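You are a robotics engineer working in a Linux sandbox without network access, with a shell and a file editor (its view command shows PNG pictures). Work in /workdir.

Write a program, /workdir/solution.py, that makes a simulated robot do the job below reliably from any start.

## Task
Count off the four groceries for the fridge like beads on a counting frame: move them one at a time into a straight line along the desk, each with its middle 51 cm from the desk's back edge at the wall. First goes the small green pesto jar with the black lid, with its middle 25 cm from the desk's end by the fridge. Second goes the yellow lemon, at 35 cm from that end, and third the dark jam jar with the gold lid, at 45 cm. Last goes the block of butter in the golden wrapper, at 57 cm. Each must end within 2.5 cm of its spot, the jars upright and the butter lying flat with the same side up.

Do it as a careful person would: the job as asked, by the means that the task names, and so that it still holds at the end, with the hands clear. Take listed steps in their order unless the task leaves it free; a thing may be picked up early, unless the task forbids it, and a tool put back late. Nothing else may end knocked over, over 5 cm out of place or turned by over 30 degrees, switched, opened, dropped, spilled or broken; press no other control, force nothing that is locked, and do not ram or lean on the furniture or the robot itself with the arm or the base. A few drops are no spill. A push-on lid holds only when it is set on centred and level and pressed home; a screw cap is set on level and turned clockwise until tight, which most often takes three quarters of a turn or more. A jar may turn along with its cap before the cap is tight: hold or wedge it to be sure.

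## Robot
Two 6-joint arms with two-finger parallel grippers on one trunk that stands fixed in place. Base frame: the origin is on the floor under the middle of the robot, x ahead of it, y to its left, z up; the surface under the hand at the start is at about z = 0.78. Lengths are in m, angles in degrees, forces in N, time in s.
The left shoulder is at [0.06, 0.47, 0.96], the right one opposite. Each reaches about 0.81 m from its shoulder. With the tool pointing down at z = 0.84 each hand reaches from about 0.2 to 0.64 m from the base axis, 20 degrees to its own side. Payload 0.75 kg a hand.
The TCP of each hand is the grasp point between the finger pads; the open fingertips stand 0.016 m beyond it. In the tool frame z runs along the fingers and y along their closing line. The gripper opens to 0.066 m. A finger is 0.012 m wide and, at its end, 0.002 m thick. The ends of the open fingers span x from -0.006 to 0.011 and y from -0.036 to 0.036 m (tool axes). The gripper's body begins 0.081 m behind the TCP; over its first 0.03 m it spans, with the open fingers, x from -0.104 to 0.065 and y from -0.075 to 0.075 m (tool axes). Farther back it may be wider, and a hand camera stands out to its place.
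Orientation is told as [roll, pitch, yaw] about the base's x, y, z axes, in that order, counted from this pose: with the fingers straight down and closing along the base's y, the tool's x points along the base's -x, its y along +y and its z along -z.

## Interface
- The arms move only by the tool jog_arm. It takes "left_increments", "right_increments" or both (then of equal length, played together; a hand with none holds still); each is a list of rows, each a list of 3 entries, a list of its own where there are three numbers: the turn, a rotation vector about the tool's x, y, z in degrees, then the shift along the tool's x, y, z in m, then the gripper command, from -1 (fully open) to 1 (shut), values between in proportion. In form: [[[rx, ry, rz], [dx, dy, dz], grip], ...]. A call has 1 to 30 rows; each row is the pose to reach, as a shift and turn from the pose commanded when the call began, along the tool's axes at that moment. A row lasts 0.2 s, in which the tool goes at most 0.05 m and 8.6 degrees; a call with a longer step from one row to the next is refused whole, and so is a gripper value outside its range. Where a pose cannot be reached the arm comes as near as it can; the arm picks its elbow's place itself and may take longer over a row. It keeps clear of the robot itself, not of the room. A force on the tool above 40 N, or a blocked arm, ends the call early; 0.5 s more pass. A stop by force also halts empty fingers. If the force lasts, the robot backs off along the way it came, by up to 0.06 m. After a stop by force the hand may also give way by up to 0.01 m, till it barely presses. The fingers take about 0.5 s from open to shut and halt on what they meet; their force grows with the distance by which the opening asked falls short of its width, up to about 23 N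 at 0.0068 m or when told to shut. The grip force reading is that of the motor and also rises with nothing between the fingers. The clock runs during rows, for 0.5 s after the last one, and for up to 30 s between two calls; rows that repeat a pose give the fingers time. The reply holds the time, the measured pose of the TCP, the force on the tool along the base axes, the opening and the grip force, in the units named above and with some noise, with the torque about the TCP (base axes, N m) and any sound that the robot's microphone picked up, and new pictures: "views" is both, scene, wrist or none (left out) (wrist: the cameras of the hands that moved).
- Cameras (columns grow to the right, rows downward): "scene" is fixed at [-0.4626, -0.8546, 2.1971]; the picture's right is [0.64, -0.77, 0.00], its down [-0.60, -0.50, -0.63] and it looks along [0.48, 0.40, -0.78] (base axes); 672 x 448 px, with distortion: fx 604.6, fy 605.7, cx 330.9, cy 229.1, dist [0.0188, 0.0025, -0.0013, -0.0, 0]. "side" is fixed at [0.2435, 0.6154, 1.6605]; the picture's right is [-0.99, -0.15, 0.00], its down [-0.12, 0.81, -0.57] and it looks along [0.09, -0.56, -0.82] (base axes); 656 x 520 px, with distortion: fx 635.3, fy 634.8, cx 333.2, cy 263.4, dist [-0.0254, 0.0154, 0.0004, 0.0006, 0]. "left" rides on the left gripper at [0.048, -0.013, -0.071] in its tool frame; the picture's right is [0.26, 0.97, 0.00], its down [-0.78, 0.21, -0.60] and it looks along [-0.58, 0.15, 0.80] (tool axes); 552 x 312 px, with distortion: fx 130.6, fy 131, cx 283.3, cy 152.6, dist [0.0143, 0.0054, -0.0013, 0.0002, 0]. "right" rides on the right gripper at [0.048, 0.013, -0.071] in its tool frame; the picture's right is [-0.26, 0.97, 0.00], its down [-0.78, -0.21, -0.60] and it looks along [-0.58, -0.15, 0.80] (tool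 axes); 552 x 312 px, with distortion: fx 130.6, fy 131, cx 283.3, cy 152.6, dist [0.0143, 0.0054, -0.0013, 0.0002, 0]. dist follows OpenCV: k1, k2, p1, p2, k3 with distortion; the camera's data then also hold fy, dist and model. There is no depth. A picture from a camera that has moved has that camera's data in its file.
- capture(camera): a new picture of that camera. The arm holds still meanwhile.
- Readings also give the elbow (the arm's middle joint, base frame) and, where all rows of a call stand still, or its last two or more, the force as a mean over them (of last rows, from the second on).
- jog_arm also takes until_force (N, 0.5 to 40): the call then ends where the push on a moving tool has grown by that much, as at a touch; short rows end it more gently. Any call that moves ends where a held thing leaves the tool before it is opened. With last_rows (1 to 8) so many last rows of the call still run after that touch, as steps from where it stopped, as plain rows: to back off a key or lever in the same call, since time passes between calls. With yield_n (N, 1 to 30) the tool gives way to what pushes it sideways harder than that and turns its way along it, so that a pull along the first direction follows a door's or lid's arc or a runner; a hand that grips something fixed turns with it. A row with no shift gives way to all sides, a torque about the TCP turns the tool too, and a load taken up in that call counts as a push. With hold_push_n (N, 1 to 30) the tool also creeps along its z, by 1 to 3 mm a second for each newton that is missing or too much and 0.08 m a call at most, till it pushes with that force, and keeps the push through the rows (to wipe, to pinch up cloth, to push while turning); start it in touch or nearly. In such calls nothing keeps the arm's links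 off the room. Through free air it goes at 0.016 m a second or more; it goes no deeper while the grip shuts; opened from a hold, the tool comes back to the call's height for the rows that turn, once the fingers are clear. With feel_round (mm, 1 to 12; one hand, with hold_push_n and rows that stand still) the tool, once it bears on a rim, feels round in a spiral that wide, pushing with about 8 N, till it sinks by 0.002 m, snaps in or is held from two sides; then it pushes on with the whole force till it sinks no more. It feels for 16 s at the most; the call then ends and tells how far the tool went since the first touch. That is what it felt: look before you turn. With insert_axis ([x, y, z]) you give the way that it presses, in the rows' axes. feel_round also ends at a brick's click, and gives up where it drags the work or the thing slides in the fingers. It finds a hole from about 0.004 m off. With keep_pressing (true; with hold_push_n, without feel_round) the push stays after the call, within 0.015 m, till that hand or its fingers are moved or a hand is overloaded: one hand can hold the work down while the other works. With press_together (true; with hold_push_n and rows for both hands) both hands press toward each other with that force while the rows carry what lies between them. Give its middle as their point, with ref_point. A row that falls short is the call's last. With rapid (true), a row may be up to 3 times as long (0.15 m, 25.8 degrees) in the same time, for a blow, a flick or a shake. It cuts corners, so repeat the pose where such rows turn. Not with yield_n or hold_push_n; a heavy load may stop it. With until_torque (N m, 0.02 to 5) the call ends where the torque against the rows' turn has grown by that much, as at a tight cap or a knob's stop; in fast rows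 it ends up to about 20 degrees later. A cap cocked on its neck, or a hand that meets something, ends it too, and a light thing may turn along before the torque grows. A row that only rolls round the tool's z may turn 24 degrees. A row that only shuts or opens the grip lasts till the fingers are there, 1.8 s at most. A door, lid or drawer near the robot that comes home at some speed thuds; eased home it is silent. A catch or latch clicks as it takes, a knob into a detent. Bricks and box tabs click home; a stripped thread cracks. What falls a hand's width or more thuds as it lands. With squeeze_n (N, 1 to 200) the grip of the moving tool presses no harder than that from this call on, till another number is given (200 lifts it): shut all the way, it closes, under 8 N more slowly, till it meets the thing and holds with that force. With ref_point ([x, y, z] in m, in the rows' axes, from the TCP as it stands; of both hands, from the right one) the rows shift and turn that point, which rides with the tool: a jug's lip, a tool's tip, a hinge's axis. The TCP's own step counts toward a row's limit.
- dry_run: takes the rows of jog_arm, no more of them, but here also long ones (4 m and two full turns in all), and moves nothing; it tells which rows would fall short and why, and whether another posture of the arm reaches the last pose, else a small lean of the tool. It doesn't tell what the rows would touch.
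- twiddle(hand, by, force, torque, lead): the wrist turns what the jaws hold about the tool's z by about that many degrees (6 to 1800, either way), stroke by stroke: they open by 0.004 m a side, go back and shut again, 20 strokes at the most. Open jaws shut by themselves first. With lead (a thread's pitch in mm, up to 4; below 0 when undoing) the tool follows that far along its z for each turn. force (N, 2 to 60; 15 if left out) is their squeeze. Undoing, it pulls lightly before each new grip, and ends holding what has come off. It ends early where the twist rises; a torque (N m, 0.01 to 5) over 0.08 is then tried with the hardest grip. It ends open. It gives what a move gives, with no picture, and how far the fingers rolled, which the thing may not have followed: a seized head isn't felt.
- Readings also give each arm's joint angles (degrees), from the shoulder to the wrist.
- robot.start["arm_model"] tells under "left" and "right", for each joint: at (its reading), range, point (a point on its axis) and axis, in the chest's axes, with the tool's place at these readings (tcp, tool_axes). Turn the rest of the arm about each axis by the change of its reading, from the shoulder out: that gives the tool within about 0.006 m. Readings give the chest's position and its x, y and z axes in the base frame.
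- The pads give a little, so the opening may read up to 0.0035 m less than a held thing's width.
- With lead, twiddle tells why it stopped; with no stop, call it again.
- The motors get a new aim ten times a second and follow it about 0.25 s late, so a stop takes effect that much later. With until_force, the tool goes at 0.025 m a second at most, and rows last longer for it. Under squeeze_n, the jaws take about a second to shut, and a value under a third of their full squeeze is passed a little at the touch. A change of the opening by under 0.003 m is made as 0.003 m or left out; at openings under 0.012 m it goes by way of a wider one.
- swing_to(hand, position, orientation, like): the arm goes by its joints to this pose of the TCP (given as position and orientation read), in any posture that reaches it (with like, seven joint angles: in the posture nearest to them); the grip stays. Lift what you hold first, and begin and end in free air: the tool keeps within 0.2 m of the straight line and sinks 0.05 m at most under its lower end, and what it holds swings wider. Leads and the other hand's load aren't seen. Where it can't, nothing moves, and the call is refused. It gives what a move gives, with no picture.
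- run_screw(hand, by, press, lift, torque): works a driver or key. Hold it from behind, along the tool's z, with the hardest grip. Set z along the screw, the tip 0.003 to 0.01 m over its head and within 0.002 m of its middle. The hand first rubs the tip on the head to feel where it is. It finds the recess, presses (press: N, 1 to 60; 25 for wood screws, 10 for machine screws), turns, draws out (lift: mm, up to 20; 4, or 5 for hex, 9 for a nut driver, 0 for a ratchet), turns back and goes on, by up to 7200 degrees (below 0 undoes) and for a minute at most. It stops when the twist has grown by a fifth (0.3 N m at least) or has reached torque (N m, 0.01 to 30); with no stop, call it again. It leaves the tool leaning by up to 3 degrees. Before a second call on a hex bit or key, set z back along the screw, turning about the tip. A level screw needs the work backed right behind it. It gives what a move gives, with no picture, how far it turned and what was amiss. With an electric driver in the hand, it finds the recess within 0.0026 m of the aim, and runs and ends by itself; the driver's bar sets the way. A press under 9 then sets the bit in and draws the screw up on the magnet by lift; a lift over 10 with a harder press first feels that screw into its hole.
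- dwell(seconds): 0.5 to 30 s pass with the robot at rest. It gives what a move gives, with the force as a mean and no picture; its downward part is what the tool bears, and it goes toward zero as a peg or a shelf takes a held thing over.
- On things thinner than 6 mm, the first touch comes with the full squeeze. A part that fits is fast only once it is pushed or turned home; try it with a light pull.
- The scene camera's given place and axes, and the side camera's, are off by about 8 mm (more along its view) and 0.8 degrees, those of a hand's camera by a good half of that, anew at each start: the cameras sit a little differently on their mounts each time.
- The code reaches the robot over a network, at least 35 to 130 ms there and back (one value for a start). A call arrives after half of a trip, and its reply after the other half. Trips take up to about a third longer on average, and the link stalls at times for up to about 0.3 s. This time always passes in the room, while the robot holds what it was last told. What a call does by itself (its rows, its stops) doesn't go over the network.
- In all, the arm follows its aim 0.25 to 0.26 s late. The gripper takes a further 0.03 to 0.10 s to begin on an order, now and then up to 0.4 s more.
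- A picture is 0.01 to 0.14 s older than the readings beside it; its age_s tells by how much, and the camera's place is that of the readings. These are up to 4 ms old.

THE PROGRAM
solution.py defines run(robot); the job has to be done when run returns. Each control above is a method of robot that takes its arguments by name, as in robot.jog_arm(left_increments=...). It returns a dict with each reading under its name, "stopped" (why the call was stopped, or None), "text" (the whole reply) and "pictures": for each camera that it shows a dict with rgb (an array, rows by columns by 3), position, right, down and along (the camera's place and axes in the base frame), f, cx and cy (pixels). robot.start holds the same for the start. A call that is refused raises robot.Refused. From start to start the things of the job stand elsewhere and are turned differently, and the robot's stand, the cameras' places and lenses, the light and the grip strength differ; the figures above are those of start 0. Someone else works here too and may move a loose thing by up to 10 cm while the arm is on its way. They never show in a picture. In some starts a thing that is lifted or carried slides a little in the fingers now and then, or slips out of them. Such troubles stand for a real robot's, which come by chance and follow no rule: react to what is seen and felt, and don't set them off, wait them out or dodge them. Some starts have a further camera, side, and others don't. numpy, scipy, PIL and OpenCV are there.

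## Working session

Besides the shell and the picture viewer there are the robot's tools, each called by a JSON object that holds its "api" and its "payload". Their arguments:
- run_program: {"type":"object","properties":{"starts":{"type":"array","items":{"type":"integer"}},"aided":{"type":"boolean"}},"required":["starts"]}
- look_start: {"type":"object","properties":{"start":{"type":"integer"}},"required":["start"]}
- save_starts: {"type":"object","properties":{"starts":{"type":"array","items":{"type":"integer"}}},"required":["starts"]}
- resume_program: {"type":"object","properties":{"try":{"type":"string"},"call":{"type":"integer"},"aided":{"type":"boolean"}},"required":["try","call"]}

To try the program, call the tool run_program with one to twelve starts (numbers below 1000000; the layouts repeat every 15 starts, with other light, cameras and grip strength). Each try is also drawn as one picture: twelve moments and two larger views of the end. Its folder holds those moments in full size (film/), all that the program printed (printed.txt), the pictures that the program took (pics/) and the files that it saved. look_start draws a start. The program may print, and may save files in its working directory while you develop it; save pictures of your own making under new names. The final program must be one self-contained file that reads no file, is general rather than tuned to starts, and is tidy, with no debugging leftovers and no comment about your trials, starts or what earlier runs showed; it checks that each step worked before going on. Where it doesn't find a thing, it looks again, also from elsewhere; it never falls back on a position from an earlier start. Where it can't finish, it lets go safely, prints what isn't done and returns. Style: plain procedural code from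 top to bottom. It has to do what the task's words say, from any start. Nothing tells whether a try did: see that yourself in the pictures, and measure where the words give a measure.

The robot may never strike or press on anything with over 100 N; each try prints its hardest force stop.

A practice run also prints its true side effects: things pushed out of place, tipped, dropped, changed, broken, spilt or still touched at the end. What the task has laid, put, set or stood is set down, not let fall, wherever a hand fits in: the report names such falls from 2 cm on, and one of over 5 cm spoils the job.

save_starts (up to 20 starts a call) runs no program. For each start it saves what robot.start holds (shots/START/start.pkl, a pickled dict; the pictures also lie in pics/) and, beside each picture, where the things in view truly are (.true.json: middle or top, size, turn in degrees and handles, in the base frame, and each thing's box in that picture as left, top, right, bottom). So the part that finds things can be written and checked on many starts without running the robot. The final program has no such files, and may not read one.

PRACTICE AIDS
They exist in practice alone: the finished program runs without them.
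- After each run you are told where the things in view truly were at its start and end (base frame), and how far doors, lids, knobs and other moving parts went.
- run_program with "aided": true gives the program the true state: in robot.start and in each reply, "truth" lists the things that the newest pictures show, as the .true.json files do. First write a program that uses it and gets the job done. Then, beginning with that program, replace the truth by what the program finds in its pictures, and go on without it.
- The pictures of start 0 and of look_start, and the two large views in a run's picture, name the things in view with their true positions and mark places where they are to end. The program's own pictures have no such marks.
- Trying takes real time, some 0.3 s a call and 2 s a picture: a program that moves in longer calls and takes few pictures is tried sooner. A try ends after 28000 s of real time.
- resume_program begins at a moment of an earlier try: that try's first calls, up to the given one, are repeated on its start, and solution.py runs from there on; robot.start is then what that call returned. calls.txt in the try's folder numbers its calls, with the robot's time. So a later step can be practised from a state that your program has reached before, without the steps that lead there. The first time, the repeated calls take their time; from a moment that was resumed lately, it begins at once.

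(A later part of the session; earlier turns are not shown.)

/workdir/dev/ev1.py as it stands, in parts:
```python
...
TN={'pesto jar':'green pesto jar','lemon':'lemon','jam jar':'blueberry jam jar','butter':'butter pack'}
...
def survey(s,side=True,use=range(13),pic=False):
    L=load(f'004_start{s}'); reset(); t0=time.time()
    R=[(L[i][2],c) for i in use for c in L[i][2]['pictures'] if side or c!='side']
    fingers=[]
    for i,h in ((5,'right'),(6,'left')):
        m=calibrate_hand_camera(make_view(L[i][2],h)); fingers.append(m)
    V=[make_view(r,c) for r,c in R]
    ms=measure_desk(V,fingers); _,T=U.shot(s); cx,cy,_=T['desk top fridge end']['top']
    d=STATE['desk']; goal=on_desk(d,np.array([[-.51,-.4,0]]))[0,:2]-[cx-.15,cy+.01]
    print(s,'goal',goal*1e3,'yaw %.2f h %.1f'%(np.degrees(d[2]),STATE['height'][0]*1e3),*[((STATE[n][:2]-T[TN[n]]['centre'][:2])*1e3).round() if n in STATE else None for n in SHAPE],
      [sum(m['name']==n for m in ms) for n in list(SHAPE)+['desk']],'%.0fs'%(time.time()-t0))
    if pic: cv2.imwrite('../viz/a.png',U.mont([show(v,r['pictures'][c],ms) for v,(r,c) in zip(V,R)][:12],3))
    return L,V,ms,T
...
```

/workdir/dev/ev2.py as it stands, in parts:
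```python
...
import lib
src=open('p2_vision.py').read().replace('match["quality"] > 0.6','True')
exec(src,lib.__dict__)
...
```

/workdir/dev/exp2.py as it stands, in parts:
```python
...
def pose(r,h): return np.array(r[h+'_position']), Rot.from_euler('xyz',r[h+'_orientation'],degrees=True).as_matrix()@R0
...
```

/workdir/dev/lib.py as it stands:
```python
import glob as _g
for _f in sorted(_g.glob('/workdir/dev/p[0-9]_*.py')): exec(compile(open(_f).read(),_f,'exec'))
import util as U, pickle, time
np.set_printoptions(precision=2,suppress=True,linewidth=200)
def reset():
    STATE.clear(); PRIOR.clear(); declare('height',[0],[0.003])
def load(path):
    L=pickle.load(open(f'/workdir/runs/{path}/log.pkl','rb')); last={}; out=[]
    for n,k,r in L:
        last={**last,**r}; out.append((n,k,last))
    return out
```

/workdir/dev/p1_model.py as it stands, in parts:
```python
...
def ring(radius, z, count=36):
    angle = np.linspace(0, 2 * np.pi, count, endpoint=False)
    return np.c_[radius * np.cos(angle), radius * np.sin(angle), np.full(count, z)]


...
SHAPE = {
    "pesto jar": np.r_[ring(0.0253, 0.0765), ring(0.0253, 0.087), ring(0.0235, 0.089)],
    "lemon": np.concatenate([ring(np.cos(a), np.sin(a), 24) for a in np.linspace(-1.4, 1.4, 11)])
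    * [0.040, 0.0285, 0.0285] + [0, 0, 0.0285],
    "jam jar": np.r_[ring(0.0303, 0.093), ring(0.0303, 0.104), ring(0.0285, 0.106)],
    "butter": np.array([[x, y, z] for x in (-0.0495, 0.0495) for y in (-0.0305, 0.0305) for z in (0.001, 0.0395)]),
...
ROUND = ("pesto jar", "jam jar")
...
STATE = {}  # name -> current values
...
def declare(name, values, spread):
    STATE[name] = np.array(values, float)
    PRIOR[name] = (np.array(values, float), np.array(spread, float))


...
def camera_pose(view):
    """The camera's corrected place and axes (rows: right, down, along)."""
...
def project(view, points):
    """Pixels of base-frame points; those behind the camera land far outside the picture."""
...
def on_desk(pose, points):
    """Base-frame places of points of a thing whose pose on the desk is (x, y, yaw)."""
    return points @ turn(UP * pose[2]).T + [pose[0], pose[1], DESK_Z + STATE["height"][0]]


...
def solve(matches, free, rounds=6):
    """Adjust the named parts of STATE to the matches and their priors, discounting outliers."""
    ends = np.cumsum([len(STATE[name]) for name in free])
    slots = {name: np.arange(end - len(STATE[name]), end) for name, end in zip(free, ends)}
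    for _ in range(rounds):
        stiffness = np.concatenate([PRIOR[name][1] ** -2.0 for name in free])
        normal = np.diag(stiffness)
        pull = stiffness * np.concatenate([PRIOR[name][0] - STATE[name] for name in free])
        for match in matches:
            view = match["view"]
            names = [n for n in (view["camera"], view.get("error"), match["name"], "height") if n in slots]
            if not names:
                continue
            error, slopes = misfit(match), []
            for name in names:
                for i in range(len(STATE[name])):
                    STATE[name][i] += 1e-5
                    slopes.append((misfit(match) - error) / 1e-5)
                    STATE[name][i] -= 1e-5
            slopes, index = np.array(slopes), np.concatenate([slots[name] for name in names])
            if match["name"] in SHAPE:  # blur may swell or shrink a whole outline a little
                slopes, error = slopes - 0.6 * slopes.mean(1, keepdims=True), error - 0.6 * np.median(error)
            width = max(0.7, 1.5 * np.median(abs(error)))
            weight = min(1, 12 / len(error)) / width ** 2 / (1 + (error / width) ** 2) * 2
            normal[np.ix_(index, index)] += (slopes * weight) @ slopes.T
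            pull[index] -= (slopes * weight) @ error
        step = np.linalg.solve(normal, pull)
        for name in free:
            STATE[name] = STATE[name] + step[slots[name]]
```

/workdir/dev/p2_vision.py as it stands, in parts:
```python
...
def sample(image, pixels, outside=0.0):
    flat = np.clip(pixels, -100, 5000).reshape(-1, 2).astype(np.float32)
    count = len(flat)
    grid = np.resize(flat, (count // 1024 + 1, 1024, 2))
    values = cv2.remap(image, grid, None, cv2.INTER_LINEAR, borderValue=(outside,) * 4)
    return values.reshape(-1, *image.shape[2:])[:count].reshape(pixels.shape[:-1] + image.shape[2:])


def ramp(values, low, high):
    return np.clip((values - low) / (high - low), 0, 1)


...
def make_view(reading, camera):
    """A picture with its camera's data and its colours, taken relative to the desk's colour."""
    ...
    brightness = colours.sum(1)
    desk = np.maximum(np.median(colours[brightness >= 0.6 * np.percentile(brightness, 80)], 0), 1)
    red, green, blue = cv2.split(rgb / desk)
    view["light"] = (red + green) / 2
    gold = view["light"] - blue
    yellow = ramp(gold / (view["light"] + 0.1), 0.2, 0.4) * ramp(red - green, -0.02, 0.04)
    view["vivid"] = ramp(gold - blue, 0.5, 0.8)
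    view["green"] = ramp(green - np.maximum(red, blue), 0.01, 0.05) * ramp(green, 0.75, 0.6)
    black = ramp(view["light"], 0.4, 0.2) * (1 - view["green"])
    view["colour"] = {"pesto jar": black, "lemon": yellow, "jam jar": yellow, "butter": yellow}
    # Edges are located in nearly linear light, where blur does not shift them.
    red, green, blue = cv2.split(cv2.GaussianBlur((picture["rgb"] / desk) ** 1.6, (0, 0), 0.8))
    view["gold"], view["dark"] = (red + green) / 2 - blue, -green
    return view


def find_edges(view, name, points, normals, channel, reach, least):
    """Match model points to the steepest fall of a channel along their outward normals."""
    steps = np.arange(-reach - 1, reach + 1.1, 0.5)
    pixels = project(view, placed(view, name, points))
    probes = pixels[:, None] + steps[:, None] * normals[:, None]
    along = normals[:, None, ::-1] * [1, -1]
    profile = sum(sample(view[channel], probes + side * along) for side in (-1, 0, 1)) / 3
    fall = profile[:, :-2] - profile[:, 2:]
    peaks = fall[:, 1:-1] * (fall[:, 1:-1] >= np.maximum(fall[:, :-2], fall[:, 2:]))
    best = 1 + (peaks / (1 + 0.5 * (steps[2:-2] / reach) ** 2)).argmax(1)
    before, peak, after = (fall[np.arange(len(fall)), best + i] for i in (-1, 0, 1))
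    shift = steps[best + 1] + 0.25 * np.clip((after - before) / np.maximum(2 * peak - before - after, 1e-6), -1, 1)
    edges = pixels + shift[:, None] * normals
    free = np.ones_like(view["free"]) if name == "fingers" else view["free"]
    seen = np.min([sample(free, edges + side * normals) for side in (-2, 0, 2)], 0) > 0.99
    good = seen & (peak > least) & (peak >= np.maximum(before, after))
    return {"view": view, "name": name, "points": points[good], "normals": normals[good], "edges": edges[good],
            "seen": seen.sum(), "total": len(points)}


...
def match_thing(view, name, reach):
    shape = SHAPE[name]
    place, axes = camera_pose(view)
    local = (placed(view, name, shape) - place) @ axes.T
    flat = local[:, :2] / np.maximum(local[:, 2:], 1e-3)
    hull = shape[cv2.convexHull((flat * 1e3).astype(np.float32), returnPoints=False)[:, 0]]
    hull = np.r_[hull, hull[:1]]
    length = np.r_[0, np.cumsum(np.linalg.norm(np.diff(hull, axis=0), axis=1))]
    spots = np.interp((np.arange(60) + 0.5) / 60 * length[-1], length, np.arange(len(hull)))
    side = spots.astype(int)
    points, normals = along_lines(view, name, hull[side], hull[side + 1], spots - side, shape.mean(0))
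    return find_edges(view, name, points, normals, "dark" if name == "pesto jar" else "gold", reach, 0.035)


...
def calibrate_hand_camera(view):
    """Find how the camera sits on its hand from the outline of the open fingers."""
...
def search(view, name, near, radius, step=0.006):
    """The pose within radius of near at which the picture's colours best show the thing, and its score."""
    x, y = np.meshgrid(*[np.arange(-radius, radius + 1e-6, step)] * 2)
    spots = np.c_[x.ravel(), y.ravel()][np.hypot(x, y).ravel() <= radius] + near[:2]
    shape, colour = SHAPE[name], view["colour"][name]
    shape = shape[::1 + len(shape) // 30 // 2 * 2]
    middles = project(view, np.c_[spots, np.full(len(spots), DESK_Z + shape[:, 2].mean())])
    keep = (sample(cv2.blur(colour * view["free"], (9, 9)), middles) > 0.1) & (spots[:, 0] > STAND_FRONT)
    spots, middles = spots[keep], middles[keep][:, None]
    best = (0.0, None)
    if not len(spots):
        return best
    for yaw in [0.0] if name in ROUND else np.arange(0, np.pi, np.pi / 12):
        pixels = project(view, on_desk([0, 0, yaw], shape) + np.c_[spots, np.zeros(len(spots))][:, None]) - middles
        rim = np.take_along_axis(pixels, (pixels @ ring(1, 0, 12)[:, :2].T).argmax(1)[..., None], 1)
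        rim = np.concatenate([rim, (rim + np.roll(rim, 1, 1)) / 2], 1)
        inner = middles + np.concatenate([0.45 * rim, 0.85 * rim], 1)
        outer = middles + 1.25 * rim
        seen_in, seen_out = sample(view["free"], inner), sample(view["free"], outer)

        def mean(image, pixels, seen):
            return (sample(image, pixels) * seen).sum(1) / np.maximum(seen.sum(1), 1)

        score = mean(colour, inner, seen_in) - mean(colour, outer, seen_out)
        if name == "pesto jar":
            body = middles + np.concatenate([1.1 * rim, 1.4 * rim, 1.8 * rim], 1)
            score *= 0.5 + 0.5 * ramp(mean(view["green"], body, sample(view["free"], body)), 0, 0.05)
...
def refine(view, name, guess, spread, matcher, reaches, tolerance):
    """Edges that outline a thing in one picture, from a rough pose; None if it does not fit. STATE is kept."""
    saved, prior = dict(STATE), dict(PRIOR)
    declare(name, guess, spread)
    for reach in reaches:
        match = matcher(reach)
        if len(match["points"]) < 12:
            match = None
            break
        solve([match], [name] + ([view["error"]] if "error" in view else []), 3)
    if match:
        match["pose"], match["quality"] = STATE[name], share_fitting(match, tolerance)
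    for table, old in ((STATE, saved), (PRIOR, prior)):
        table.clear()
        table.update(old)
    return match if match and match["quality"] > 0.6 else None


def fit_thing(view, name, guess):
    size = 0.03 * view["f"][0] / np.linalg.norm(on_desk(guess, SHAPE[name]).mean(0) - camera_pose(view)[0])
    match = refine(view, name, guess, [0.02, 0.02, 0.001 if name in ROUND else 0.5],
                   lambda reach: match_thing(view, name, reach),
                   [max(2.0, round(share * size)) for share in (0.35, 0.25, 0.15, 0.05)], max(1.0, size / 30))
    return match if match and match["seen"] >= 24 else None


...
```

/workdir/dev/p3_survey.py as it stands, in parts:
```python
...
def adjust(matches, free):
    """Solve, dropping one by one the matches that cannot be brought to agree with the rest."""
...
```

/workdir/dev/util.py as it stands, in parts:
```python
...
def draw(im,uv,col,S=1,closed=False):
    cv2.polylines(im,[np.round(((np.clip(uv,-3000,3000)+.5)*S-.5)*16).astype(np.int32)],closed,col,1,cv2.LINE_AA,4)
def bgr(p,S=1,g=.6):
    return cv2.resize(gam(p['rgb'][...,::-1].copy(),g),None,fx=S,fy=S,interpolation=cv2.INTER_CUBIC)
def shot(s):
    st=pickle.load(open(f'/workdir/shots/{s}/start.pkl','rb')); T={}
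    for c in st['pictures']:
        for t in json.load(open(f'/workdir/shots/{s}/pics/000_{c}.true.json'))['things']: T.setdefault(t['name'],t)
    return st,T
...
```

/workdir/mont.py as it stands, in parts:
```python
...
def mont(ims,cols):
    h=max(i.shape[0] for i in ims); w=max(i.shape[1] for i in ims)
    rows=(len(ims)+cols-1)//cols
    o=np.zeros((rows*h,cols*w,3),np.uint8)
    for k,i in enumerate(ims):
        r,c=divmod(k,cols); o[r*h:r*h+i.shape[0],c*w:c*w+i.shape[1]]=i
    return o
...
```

View /workdir/viz/a.png

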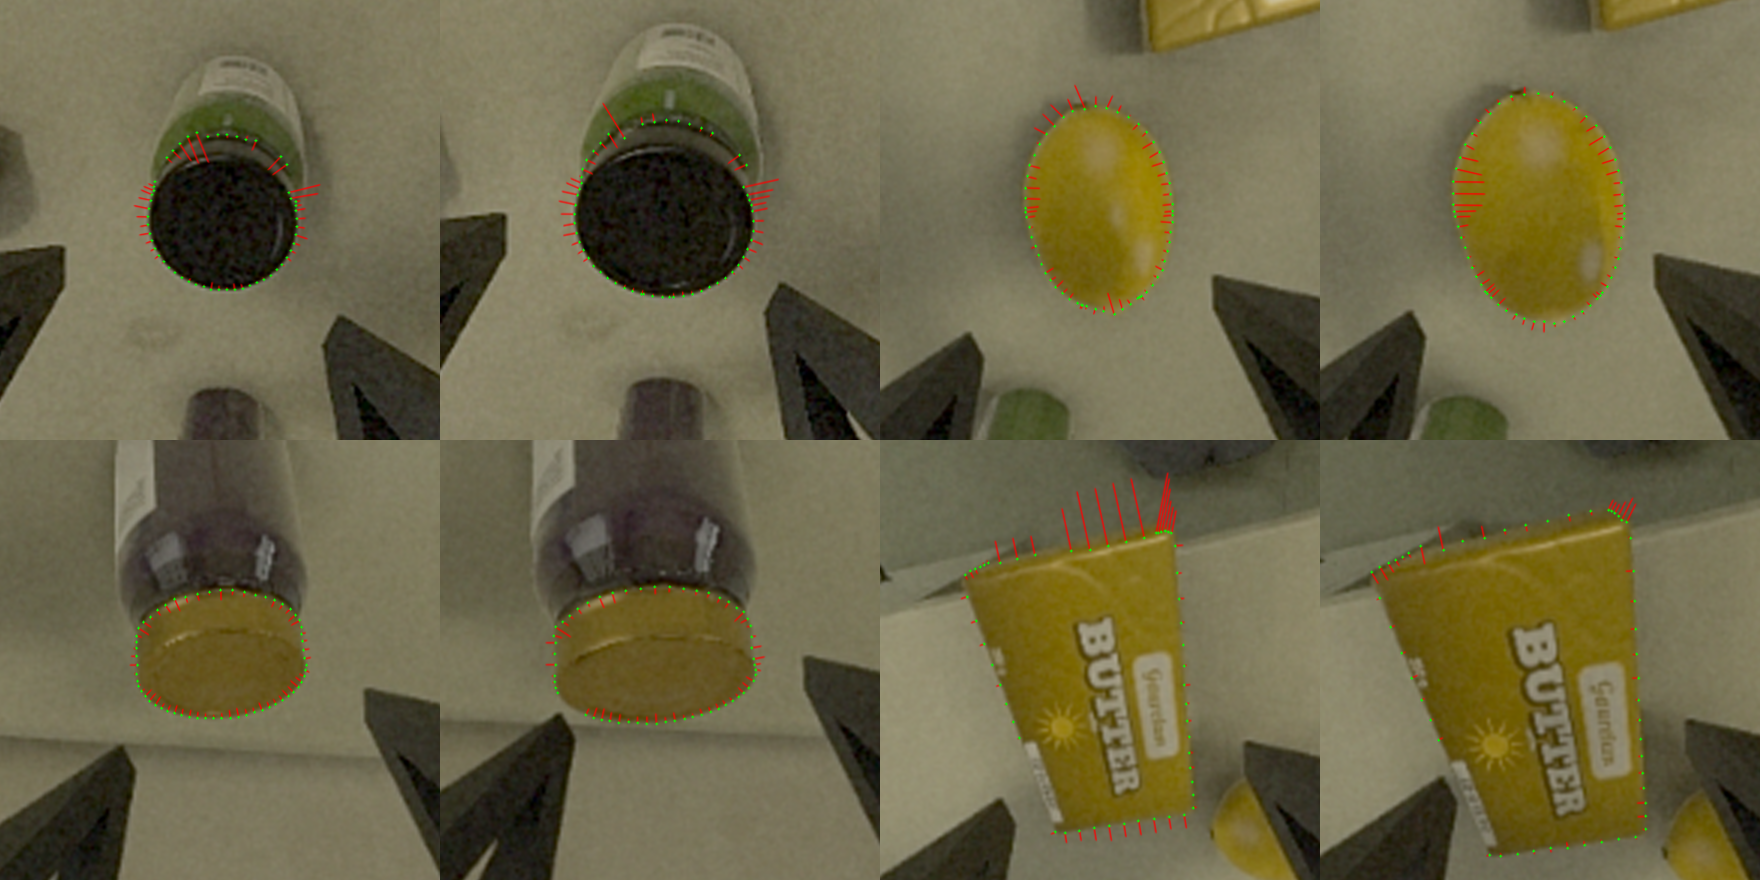

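```bash
cd /workdir/dev; python3 - <<'E'
s=open('p2_vision.py').read()
s=s.replace('''    hull = shape[cv2.convexHull((flat * 1e3).astype(np.float32), returnPoints=False)[:, 0]]
    hull = np.r_[hull, hull[:1]]
    length = np.r_[0, np.cumsum(np.linalg.norm(np.diff(hull, axis=0), axis=1))]
''','''    order = cv2.convexHull((flat * 1e3).astype(np.float32), returnPoints=False)[:, 0]
    order = np.r_[order, order[0]]
    hull, length = shape[order], np.r_[0, np.cumsum(np.linalg.norm(np.diff(flat[order], axis=0), axis=1))]
''')
open('p2_vision.py','w').write(s)
s=open('p1_model.py').read()
s=s.replace("[0.040, 0.0285, 0.0285] + [0, 0, 0.0285]","[0.040, 0.0292, 0.0288] + [0, 0, 0.0285]").replace("ring(0.0253,","ring(0.025,").replace("ring(0.0303,","ring(0.0305,")
open('p1_model.py','w').write(s)
E
cat > ev5.py <<'E'
from ev1 import *
A=[]
for s in (1,2,3,4,7,8,11,13):
    L,V,ms,T=survey(s); cx,cy,_=T['desk top fridge end']['top']
    for n in SHAPE: declare(n,np.r_[T[TN[n]]['centre'][:2],STATE[n][2]],[.0004,.0004,.001 if n in ROUND else .1])
    STATE['height'][0]=0; adjust(ms,[n for n in STATE if n!='height']); print('   desk',(STATE['desk']-[cx+.36,cy+.41,0])*1e3)
    for v in V[-2:]:
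        pl,_=camera_pose(v); xs=np.arange(.10,.30,.001); ys=np.arange(-.3,.1,.01)
        G=np.stack([*np.meshgrid(xs,ys,indexing='ij'),np.full((len(xs),len(ys)),.83)],-1)
        pr=np.median(sample(v['light'],project(v,G)),1); g=np.diff(pr)
        top=[i for i in np.argsort(-abs(g)) if 0<i<len(g)-1 and abs(g[i])>=max(abs(g[i-1]),abs(g[i+1]))][:3]
        print('   ',v['camera'],pl,'cx',cx,[(round(float(xs[i]+.0005),4),round(float(g[i]*100),1),round(float(pr[i-4]),2)) for i in sorted(top)])
E
python3 ev5.py
```

```text
1 goal [-6.9   4.76] yaw -0.21 h -1.1 [-3.  2.] [-4.  2.] [-3. -0.] [-5.  0.] [9, 6, 8, 6, 27] 4s
   desk [-6.3   2.65  1.61]
    scene [-0.2  -0.49  1.52] cx 0.54 [(0.1795, 15.6, 0.17), (0.2735, -2.7, 1.01), (0.2945, 2.5, 1.03)]
    side [0.56 0.68 1.69] cx 0.54 [(0.2015, 19.2, 0.18), (0.2125, -9.1, 1.07), (0.2145, -6.1, 1.06)]
2 goal [-5.3  -0.09] yaw -0.12 h -2.4 [-1. -2.] [-1. -1.] [-1. -3.] [-2. -3.] [6, 9, 10, 8, 28] 4s
   desk [-7.39  2.13  2.76]
    scene [-0.23 -0.36  1.58] cx 0.54 [(0.1795, 15.8, 0.2), (0.2065, 0.9, 0.91), (0.2415, 1.4, 0.99)]
    side [ 0.4  -0.07  1.92] cx 0.54 [(0.1775, -3.0, 0.4), (0.2025, 10.1, 0.25), (0.2105, 3.5, 0.71)]
3 goal [-3.39  1.62] yaw 0.44 h 1.0 [ 2. -1.] [2. 1.] [0. 2.] [2. 1.] [7, 12, 8, 8, 24] 6s
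   desk [-3.48  4.17  2.74]
    scene [ 0.   -1.16  1.61] cx 0.54 [(0.1785, 4.7, 0.21), (0.1815, 5.1, 0.29), (0.1935, 2.0, 0.71)]
    side [ 0.71 -0.29  1.9 ] cx 0.54 [(0.2025, 7.9, 0.14), (0.2155, 7.1, 0.55), (0.2195, 4.7, 0.63)]
4 goal [-0.76  4.69] yaw 0.02 h -1.3 [-0.  0.] [0. 2.] [ 2. -1.] [-0. -1.] [5, 8, 10, 9, 28] 4s
   desk [-6.31  3.83  3.23]
    scene [-0.13 -0.02  1.5 ] cx 0.54 [(0.1775, 10.1, 0.22), (0.1875, 0.7, 0.82), (0.1965, 1.4, 0.9)]
    side [ 0.38 -0.    1.94] cx 0.54 [(0.1765, -3.0, 0.36), (0.2005, 10.0, 0.24), (0.2125, 2.7, 0.76)]
7 goal [-3.8   7.25] yaw 0.11 h -2.0 [0. 5.] [1. 5.] [2. 4.] [-0.  4.] [6, 12, 10, 9, 26] 5s
   desk [-6.55  1.77  1.86]
    scene [-0.31 -0.42  1.43] cx 0.54 [(0.1805, 20.0, 0.18), (0.2895, -1.7, 1.01), (0.2955, -1.6, 1.0)]
    side [0.46 0.03 1.94] cx 0.54 [(0.1765, -3.4, 0.38), (0.2045, 11.9, 0.29), (0.2145, 4.1, 0.79)]
8 goal [-3.55  4.17] yaw 0.02 h -1.3 [-0.  1.] [-0.  2.] [0. 1.] [-0. -0.] [9, 9, 8, 7, 26] 5s
   desk [-5.08  3.    1.31]
    scene [ 0.59 -0.74  1.68] cx 0.54 [(0.2045, 10.1, 0.19), (0.2155, -2.2, 0.78), (0.2255, 2.3, 0.73)]
    side [ 0.7  -0.12  1.9 ] cx 0.54 [(0.1745, -4.1, 0.41), (0.2035, 11.0, 0.16), (0.2165, 6.2, 0.55)]
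11 goal [-5.75  2.45] yaw 0.18 h -1.4 [1. 1.] [1. 1.] [1. 1.] [1. 0.] [8, 13, 10, 9, 23] 6s
   desk [-8.3   2.59  2.83]
    scene [ 0.62 -1.27  2.22] cx 0.59 [(0.1925, 3.5, 0.26), (0.1955, 3.9, 0.29), (0.2555, 6.5, 0.63)]
    side [0.15 0.73 1.94] cx 0.59 [(0.1765, 10.6, 0.29), (0.2265, -9.0, 0.75), (0.2375, 14.3, 0.44)]
13 goal [-5.79  5.03] yaw -0.42 h -1.9 [-1.  3.] [-2.  4.] [-2.  0.] [-2.  2.] [11, 10, 8, 7, 28] 5s
   desk [-5.34  1.02 -1.13]
    scene [ 0.62 -0.57  1.76] cx 0.59 [(0.2045, 7.2, 0.16), (0.2135, 4.8, 0.5), (0.2635, 8.4, 0.59)]
    side [0.36 0.18 1.9 ] cx 0.59 [(0.1875, 4.6, 0.3), (0.2485, 6.8, 0.57), (0.2505, 6.6, 0.62)]
```

```bash
cd /workdir/dev; cat > ev6.py <<'E'
from ev1 import *
import collections
good=collections.defaultdict(list); bad=[]; ims=[]
def check(tag,r,c,T):
    v=make_view(r,c)
    if c in HANDS: calibrate_hand_camera(v); v=make_view(r,c)
    for n in SHAPE:
        t=np.array(T[TN[n]]['centre']); sc,pose=search(v,n,np.array([.42,-.15]),.55,.008)
        if pose is None or sc<.3: continue
        s2,p2=search(v,n,pose,.02,.004); m=fit_thing(v,n,p2) if p2 is not None else None
        if np.linalg.norm(pose[:2]-t[:2])<(.06 if c not in HANDS else .13) and min(SHAPE,key=lambda o:np.linalg.norm(project(v,np.array(T[TN[o]]['centre'])+[0,0,.04*(o in ROUND)])-project(v,on_desk(pose,SHAPE[n]).mean(0))))==n: good[n,c in HANDS].append((s2,m is not None))
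        else: bad.append((n,tag,c,round(s2,2),pose,m and round(m['quality'],2)))
for s in range(40):
    st,T=U.shot(s); reset()
    for c in st['pictures']: check(s,st,c,T)
for s in (1,2,3,4,7,8,11,13):
    L=load(f'004_start{s}'); _,T=U.shot(s); reset()
    for i in range(1,len(L)):
        for c in L[i][2]['pictures']: check((s,i),L[i][2],c,T)
for k in sorted(good): a=np.array(good[k]); print(k,len(a),np.percentile(a[:,0],[2,10,25,50]),'fit ok',a[:,1].mean().round(2),'of clear',a[a[:,0]>.7,1].mean().round(2))
print(len(bad),collections.Counter(b[0] for b in bad))
for b in sorted(bad,key=lambda b:-b[3]):
    if b[5] and b[3]>.4: print(*b)
E
python3 ev6.py | head -50
```

```text
('butter', False) 104 [0.7  0.73 0.81 0.88] fit ok 0.85 of clear 0.89
('butter', True) 85 [0.49 0.61 0.7  0.83] fit ok 0.71 of clear 0.88
('jam jar', False) 117 [0.79 0.96 0.97 0.98] fit ok 0.97 of clear 0.97
('jam jar', True) 102 [0.54 0.61 0.74 0.94] fit ok 0.93 of clear 1.0
('lemon', False) 113 [0.78 0.94 0.95 0.97] fit ok 0.97 of clear 0.98
('lemon', True) 127 [0.55 0.68 0.89 0.98] fit ok 0.91 of clear 0.96
('pesto jar', False) 94 [0.49 0.66 0.8  0.89] fit ok 0.82 of clear 0.83
('pesto jar', True) 107 [0.48 0.64 0.81 0.92] fit ok 0.87 of clear 0.89
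307 Counter({'butter': 135, 'jam jar': 102, 'lemon': 50, 'pesto jar': 20})
butter 36 right 0.96 [ 0.53 -0.15  2.36] 0.68
butter (1, 30) right 0.89 [ 0.85 -0.22  2.09] 0.7
butter 12 right 0.87 [ 0.46 -0.08  2.36] 0.69
butter (1, 29) right 0.83 [ 0.75 -0.23  2.36] 0.8
butter (4, 15) left 0.8 [ 0.63 -0.35  2.88] 0.88
butter 12 left 0.74 [ 0.51 -0.19  2.88] 0.66
butter (8, 14) left 0.74 [ 0.85 -0.36  2.88] 0.75
jam jar (3, 9) left 0.72 [0.37 0.   0.  ] 0.68
butter (11, 15) right 0.65 [ 0.85 -0.43  2.36] 0.7
butter (1, 14) left 0.58 [ 0.66 -0.36  2.62] 0.63
```

```bash
cd /workdir/dev; cat > ev7.py <<'E'
from ev1 import *
import lib
exec(open('p2_vision.py').read().replace('match["quality"] > 0.6','True'),lib.__dict__)
ims=[];N=0
def check(tag,r,c,T):
    global N
    v=make_view(r,c)
    if c in HANDS: calibrate_hand_camera(v); v=make_view(r,c)
    for n in ('butter','pesto jar'):
        t=np.array(T[TN[n]]['centre']); sc,pose=lib.search(v,n,t,.05,.004)
        if sc<.7: continue
        m=lib.fit_thing(v,n,pose); N+=1
        if m and m['quality']>.6: continue
        S=4; im=U.bgr(r['pictures'][c],S); uv=project(v,on_desk(pose,SHAPE[n])); cc=uv.mean(0)
        U.draw(im,cv2.convexHull(uv.astype(np.float32))[:,0],(255,0,0),S,True)
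        if m:
            for e in m['edges']: cv2.circle(im,tuple(((e+.5)*S).astype(int)),1,(0,0,255),-1)
        w=int(np.ptp(uv,axis=0).max()*S*1.6); im=cv2.resize(cv2.getRectSubPix(im,(w,w),tuple(cc*S)),(220,220),interpolation=cv2.INTER_AREA)
        cv2.putText(im,f'{tag} {c} {m and round(m["quality"],2)}',(2,14),0,.45,(255,255,255),1); ims.append(im)
for s in range(0,40,2):
    st,T=U.shot(s); reset()
    for c in st['pictures']: check(s,st,c,T)
for s in (1,2,3,4,7,8,11,13):
    L=load(f'004_start{s}'); _,T=U.shot(s); reset()
    for i in range(11,len(L)):
        for c in L[i][2]['pictures']: check((s,i),L[i][2],c,T)
print(N,len(ims)); cv2.imwrite('../viz/a.png',U.mont(ims[-24:],6))
E
python3 ev7.py
```

```text
183 22
```

View /workdir/viz/a.png

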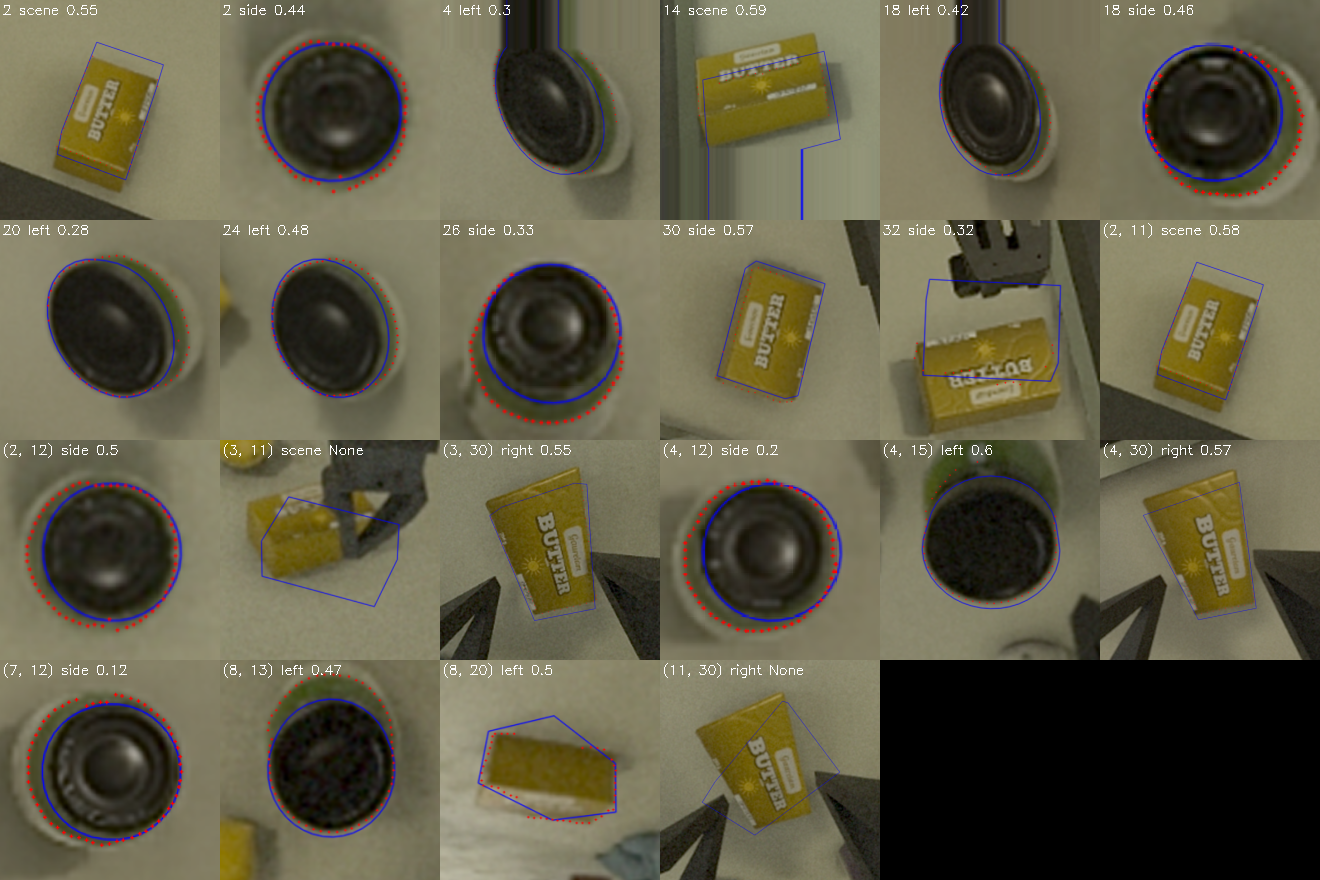

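```bash
cd /workdir/dev; python3 - <<'E'
s=open('p2_vision.py').read()
s=s.replace('''    black = ramp(view["light"], 0.4, 0.2) * (1 - view["green"])
    view["colour"] = {"pesto jar": black, "lemon": yellow, "jam jar": yellow, "butter": yellow}
''','''    view["dark"] = -np.minimum(green + 2 * np.maximum(green - blue, 0), 1)
    view["black"] = ramp(view["dark"], -0.55, -0.3)
    patches = cv2.findContours((yellow > 0.5).astype(np.uint8), cv2.RETR_EXTERNAL, cv2.CHAIN_APPROX_SIMPLE)[0]
    view["yellow"] = np.maximum(yellow, cv2.drawContours(np.zeros_like(yellow), patches, -1, 1.0, -1))
''')
s=s.replace('''    view["gold"], view["dark"] = (red + green) / 2 - blue, -green
''','''    view["gold"] = (red + green) / 2 - blue
''').replace("# Edges are located","# Gold edges are located")
s=s.replace('''view["colour"][name]''','''view["black" if name == "pesto jar" else "yellow"]''')
s=s.replace('''        outer = middles + 1.25 * rim
''','''        outer = middles + np.concatenate([1.15 * rim, 1.35 * rim], 1)
''').replace("[0.45 * rim, 0.85 * rim]","[0.55 * rim, 0.9 * rim]")
s=s.replace('''"seen": seen.sum(), "total": len(points)}''','''"seen": seen.sum(), "reach": reach}''')
s=s.replace("(0.35, 0.25, 0.15, 0.05)","(0.4, 0.3, 0.2, 0.12, 0.05)")
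open('p2_vision.py','w').write(s)
s=open('p1_model.py').read()
s=s.replace("width = max(0.7, 1.5","width = max(0.35 * match[\"reach\"], 1.5")
open('p1_model.py','w').write(s)
E
python3 ev7.py; python3 ev6.py | head -30
```

```text
182 4
('butter', False) 105 [0.66 0.75 0.89 0.94] fit ok 0.92 of clear 0.93
('butter', True) 85 [0.47 0.59 0.74 0.84] fit ok 0.78 of clear 0.92
('jam jar', False) 117 [0.73 0.92 0.94 0.96] fit ok 0.98 of clear 0.98
('jam jar', True) 99 [0.5  0.59 0.73 0.88] fit ok 0.96 of clear 1.0
('lemon', False) 112 [0.73 0.83 0.86 0.88] fit ok 0.99 of clear 0.99
('lemon', True) 127 [0.49 0.63 0.8  0.91] fit ok 0.91 of clear 0.96
('pesto jar', False) 95 [0.4  0.68 0.78 0.83] fit ok 0.97 of clear 0.99
('pesto jar', True) 107 [0.52 0.64 0.76 0.86] fit ok 0.98 of clear 0.99
309 Counter({'butter': 132, 'jam jar': 103, 'lemon': 46, 'pesto jar': 28})
butter (2, 30) right 0.94 [ 0.9  -0.16  2.36] 0.77
butter (1, 30) right 0.92 [ 0.85 -0.22  2.09] 0.7
butter (2, 14) right 0.89 [ 0.61 -0.29  1.83] 0.61
butter 12 right 0.87 [ 0.46 -0.08  2.36] 0.78
butter (1, 29) right 0.84 [ 0.75 -0.23  2.36] 0.8
butter (13, 14) left 0.83 [ 0.38 -0.12  2.36] 0.61
butter (13, 15) left 0.83 [ 0.83 -0.29  1.83] 0.82
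butter (4, 15) left 0.79 [ 0.62 -0.36  1.83] 0.93
butter 23 side 0.73 [ 0.45 -0.32  1.31] 0.61
butter (4, 14) left 0.72 [ 0.58 -0.33  1.83] 0.68
jam jar 3 left 0.68 [ 0.39 -0.08  0.  ] 0.61
jam jar 31 scene 0.68 [ 0.31 -0.24  0.  ] 0.7
butter (8, 14) left 0.68 [ 0.82 -0.35  2.09] 0.63
jam jar 11 left 0.67 [ 0.41 -0.14  0.  ] 0.63
jam jar (3, 9) left 0.67 [0.37 0.   0.  ] 0.63
butter 0 left 0.65 [ 0.66 -0.1   0.26] 0.7
butter (3, 9) left 0.63 [ 0.43 -0.12  2.88] 0.62
butter (11, 15) right 0.6 [ 0.85 -0.44  2.09] 0.75
butter 15 left 0.56 [ 0.71 -0.12  0.52] 0.74
jam jar 30 left 0.44 [ 0.29 -0.06  0.  ] 0.8
jam jar (7, 15) left 0.43 [ 0.31 -0.03  0.  ] 0.61
```

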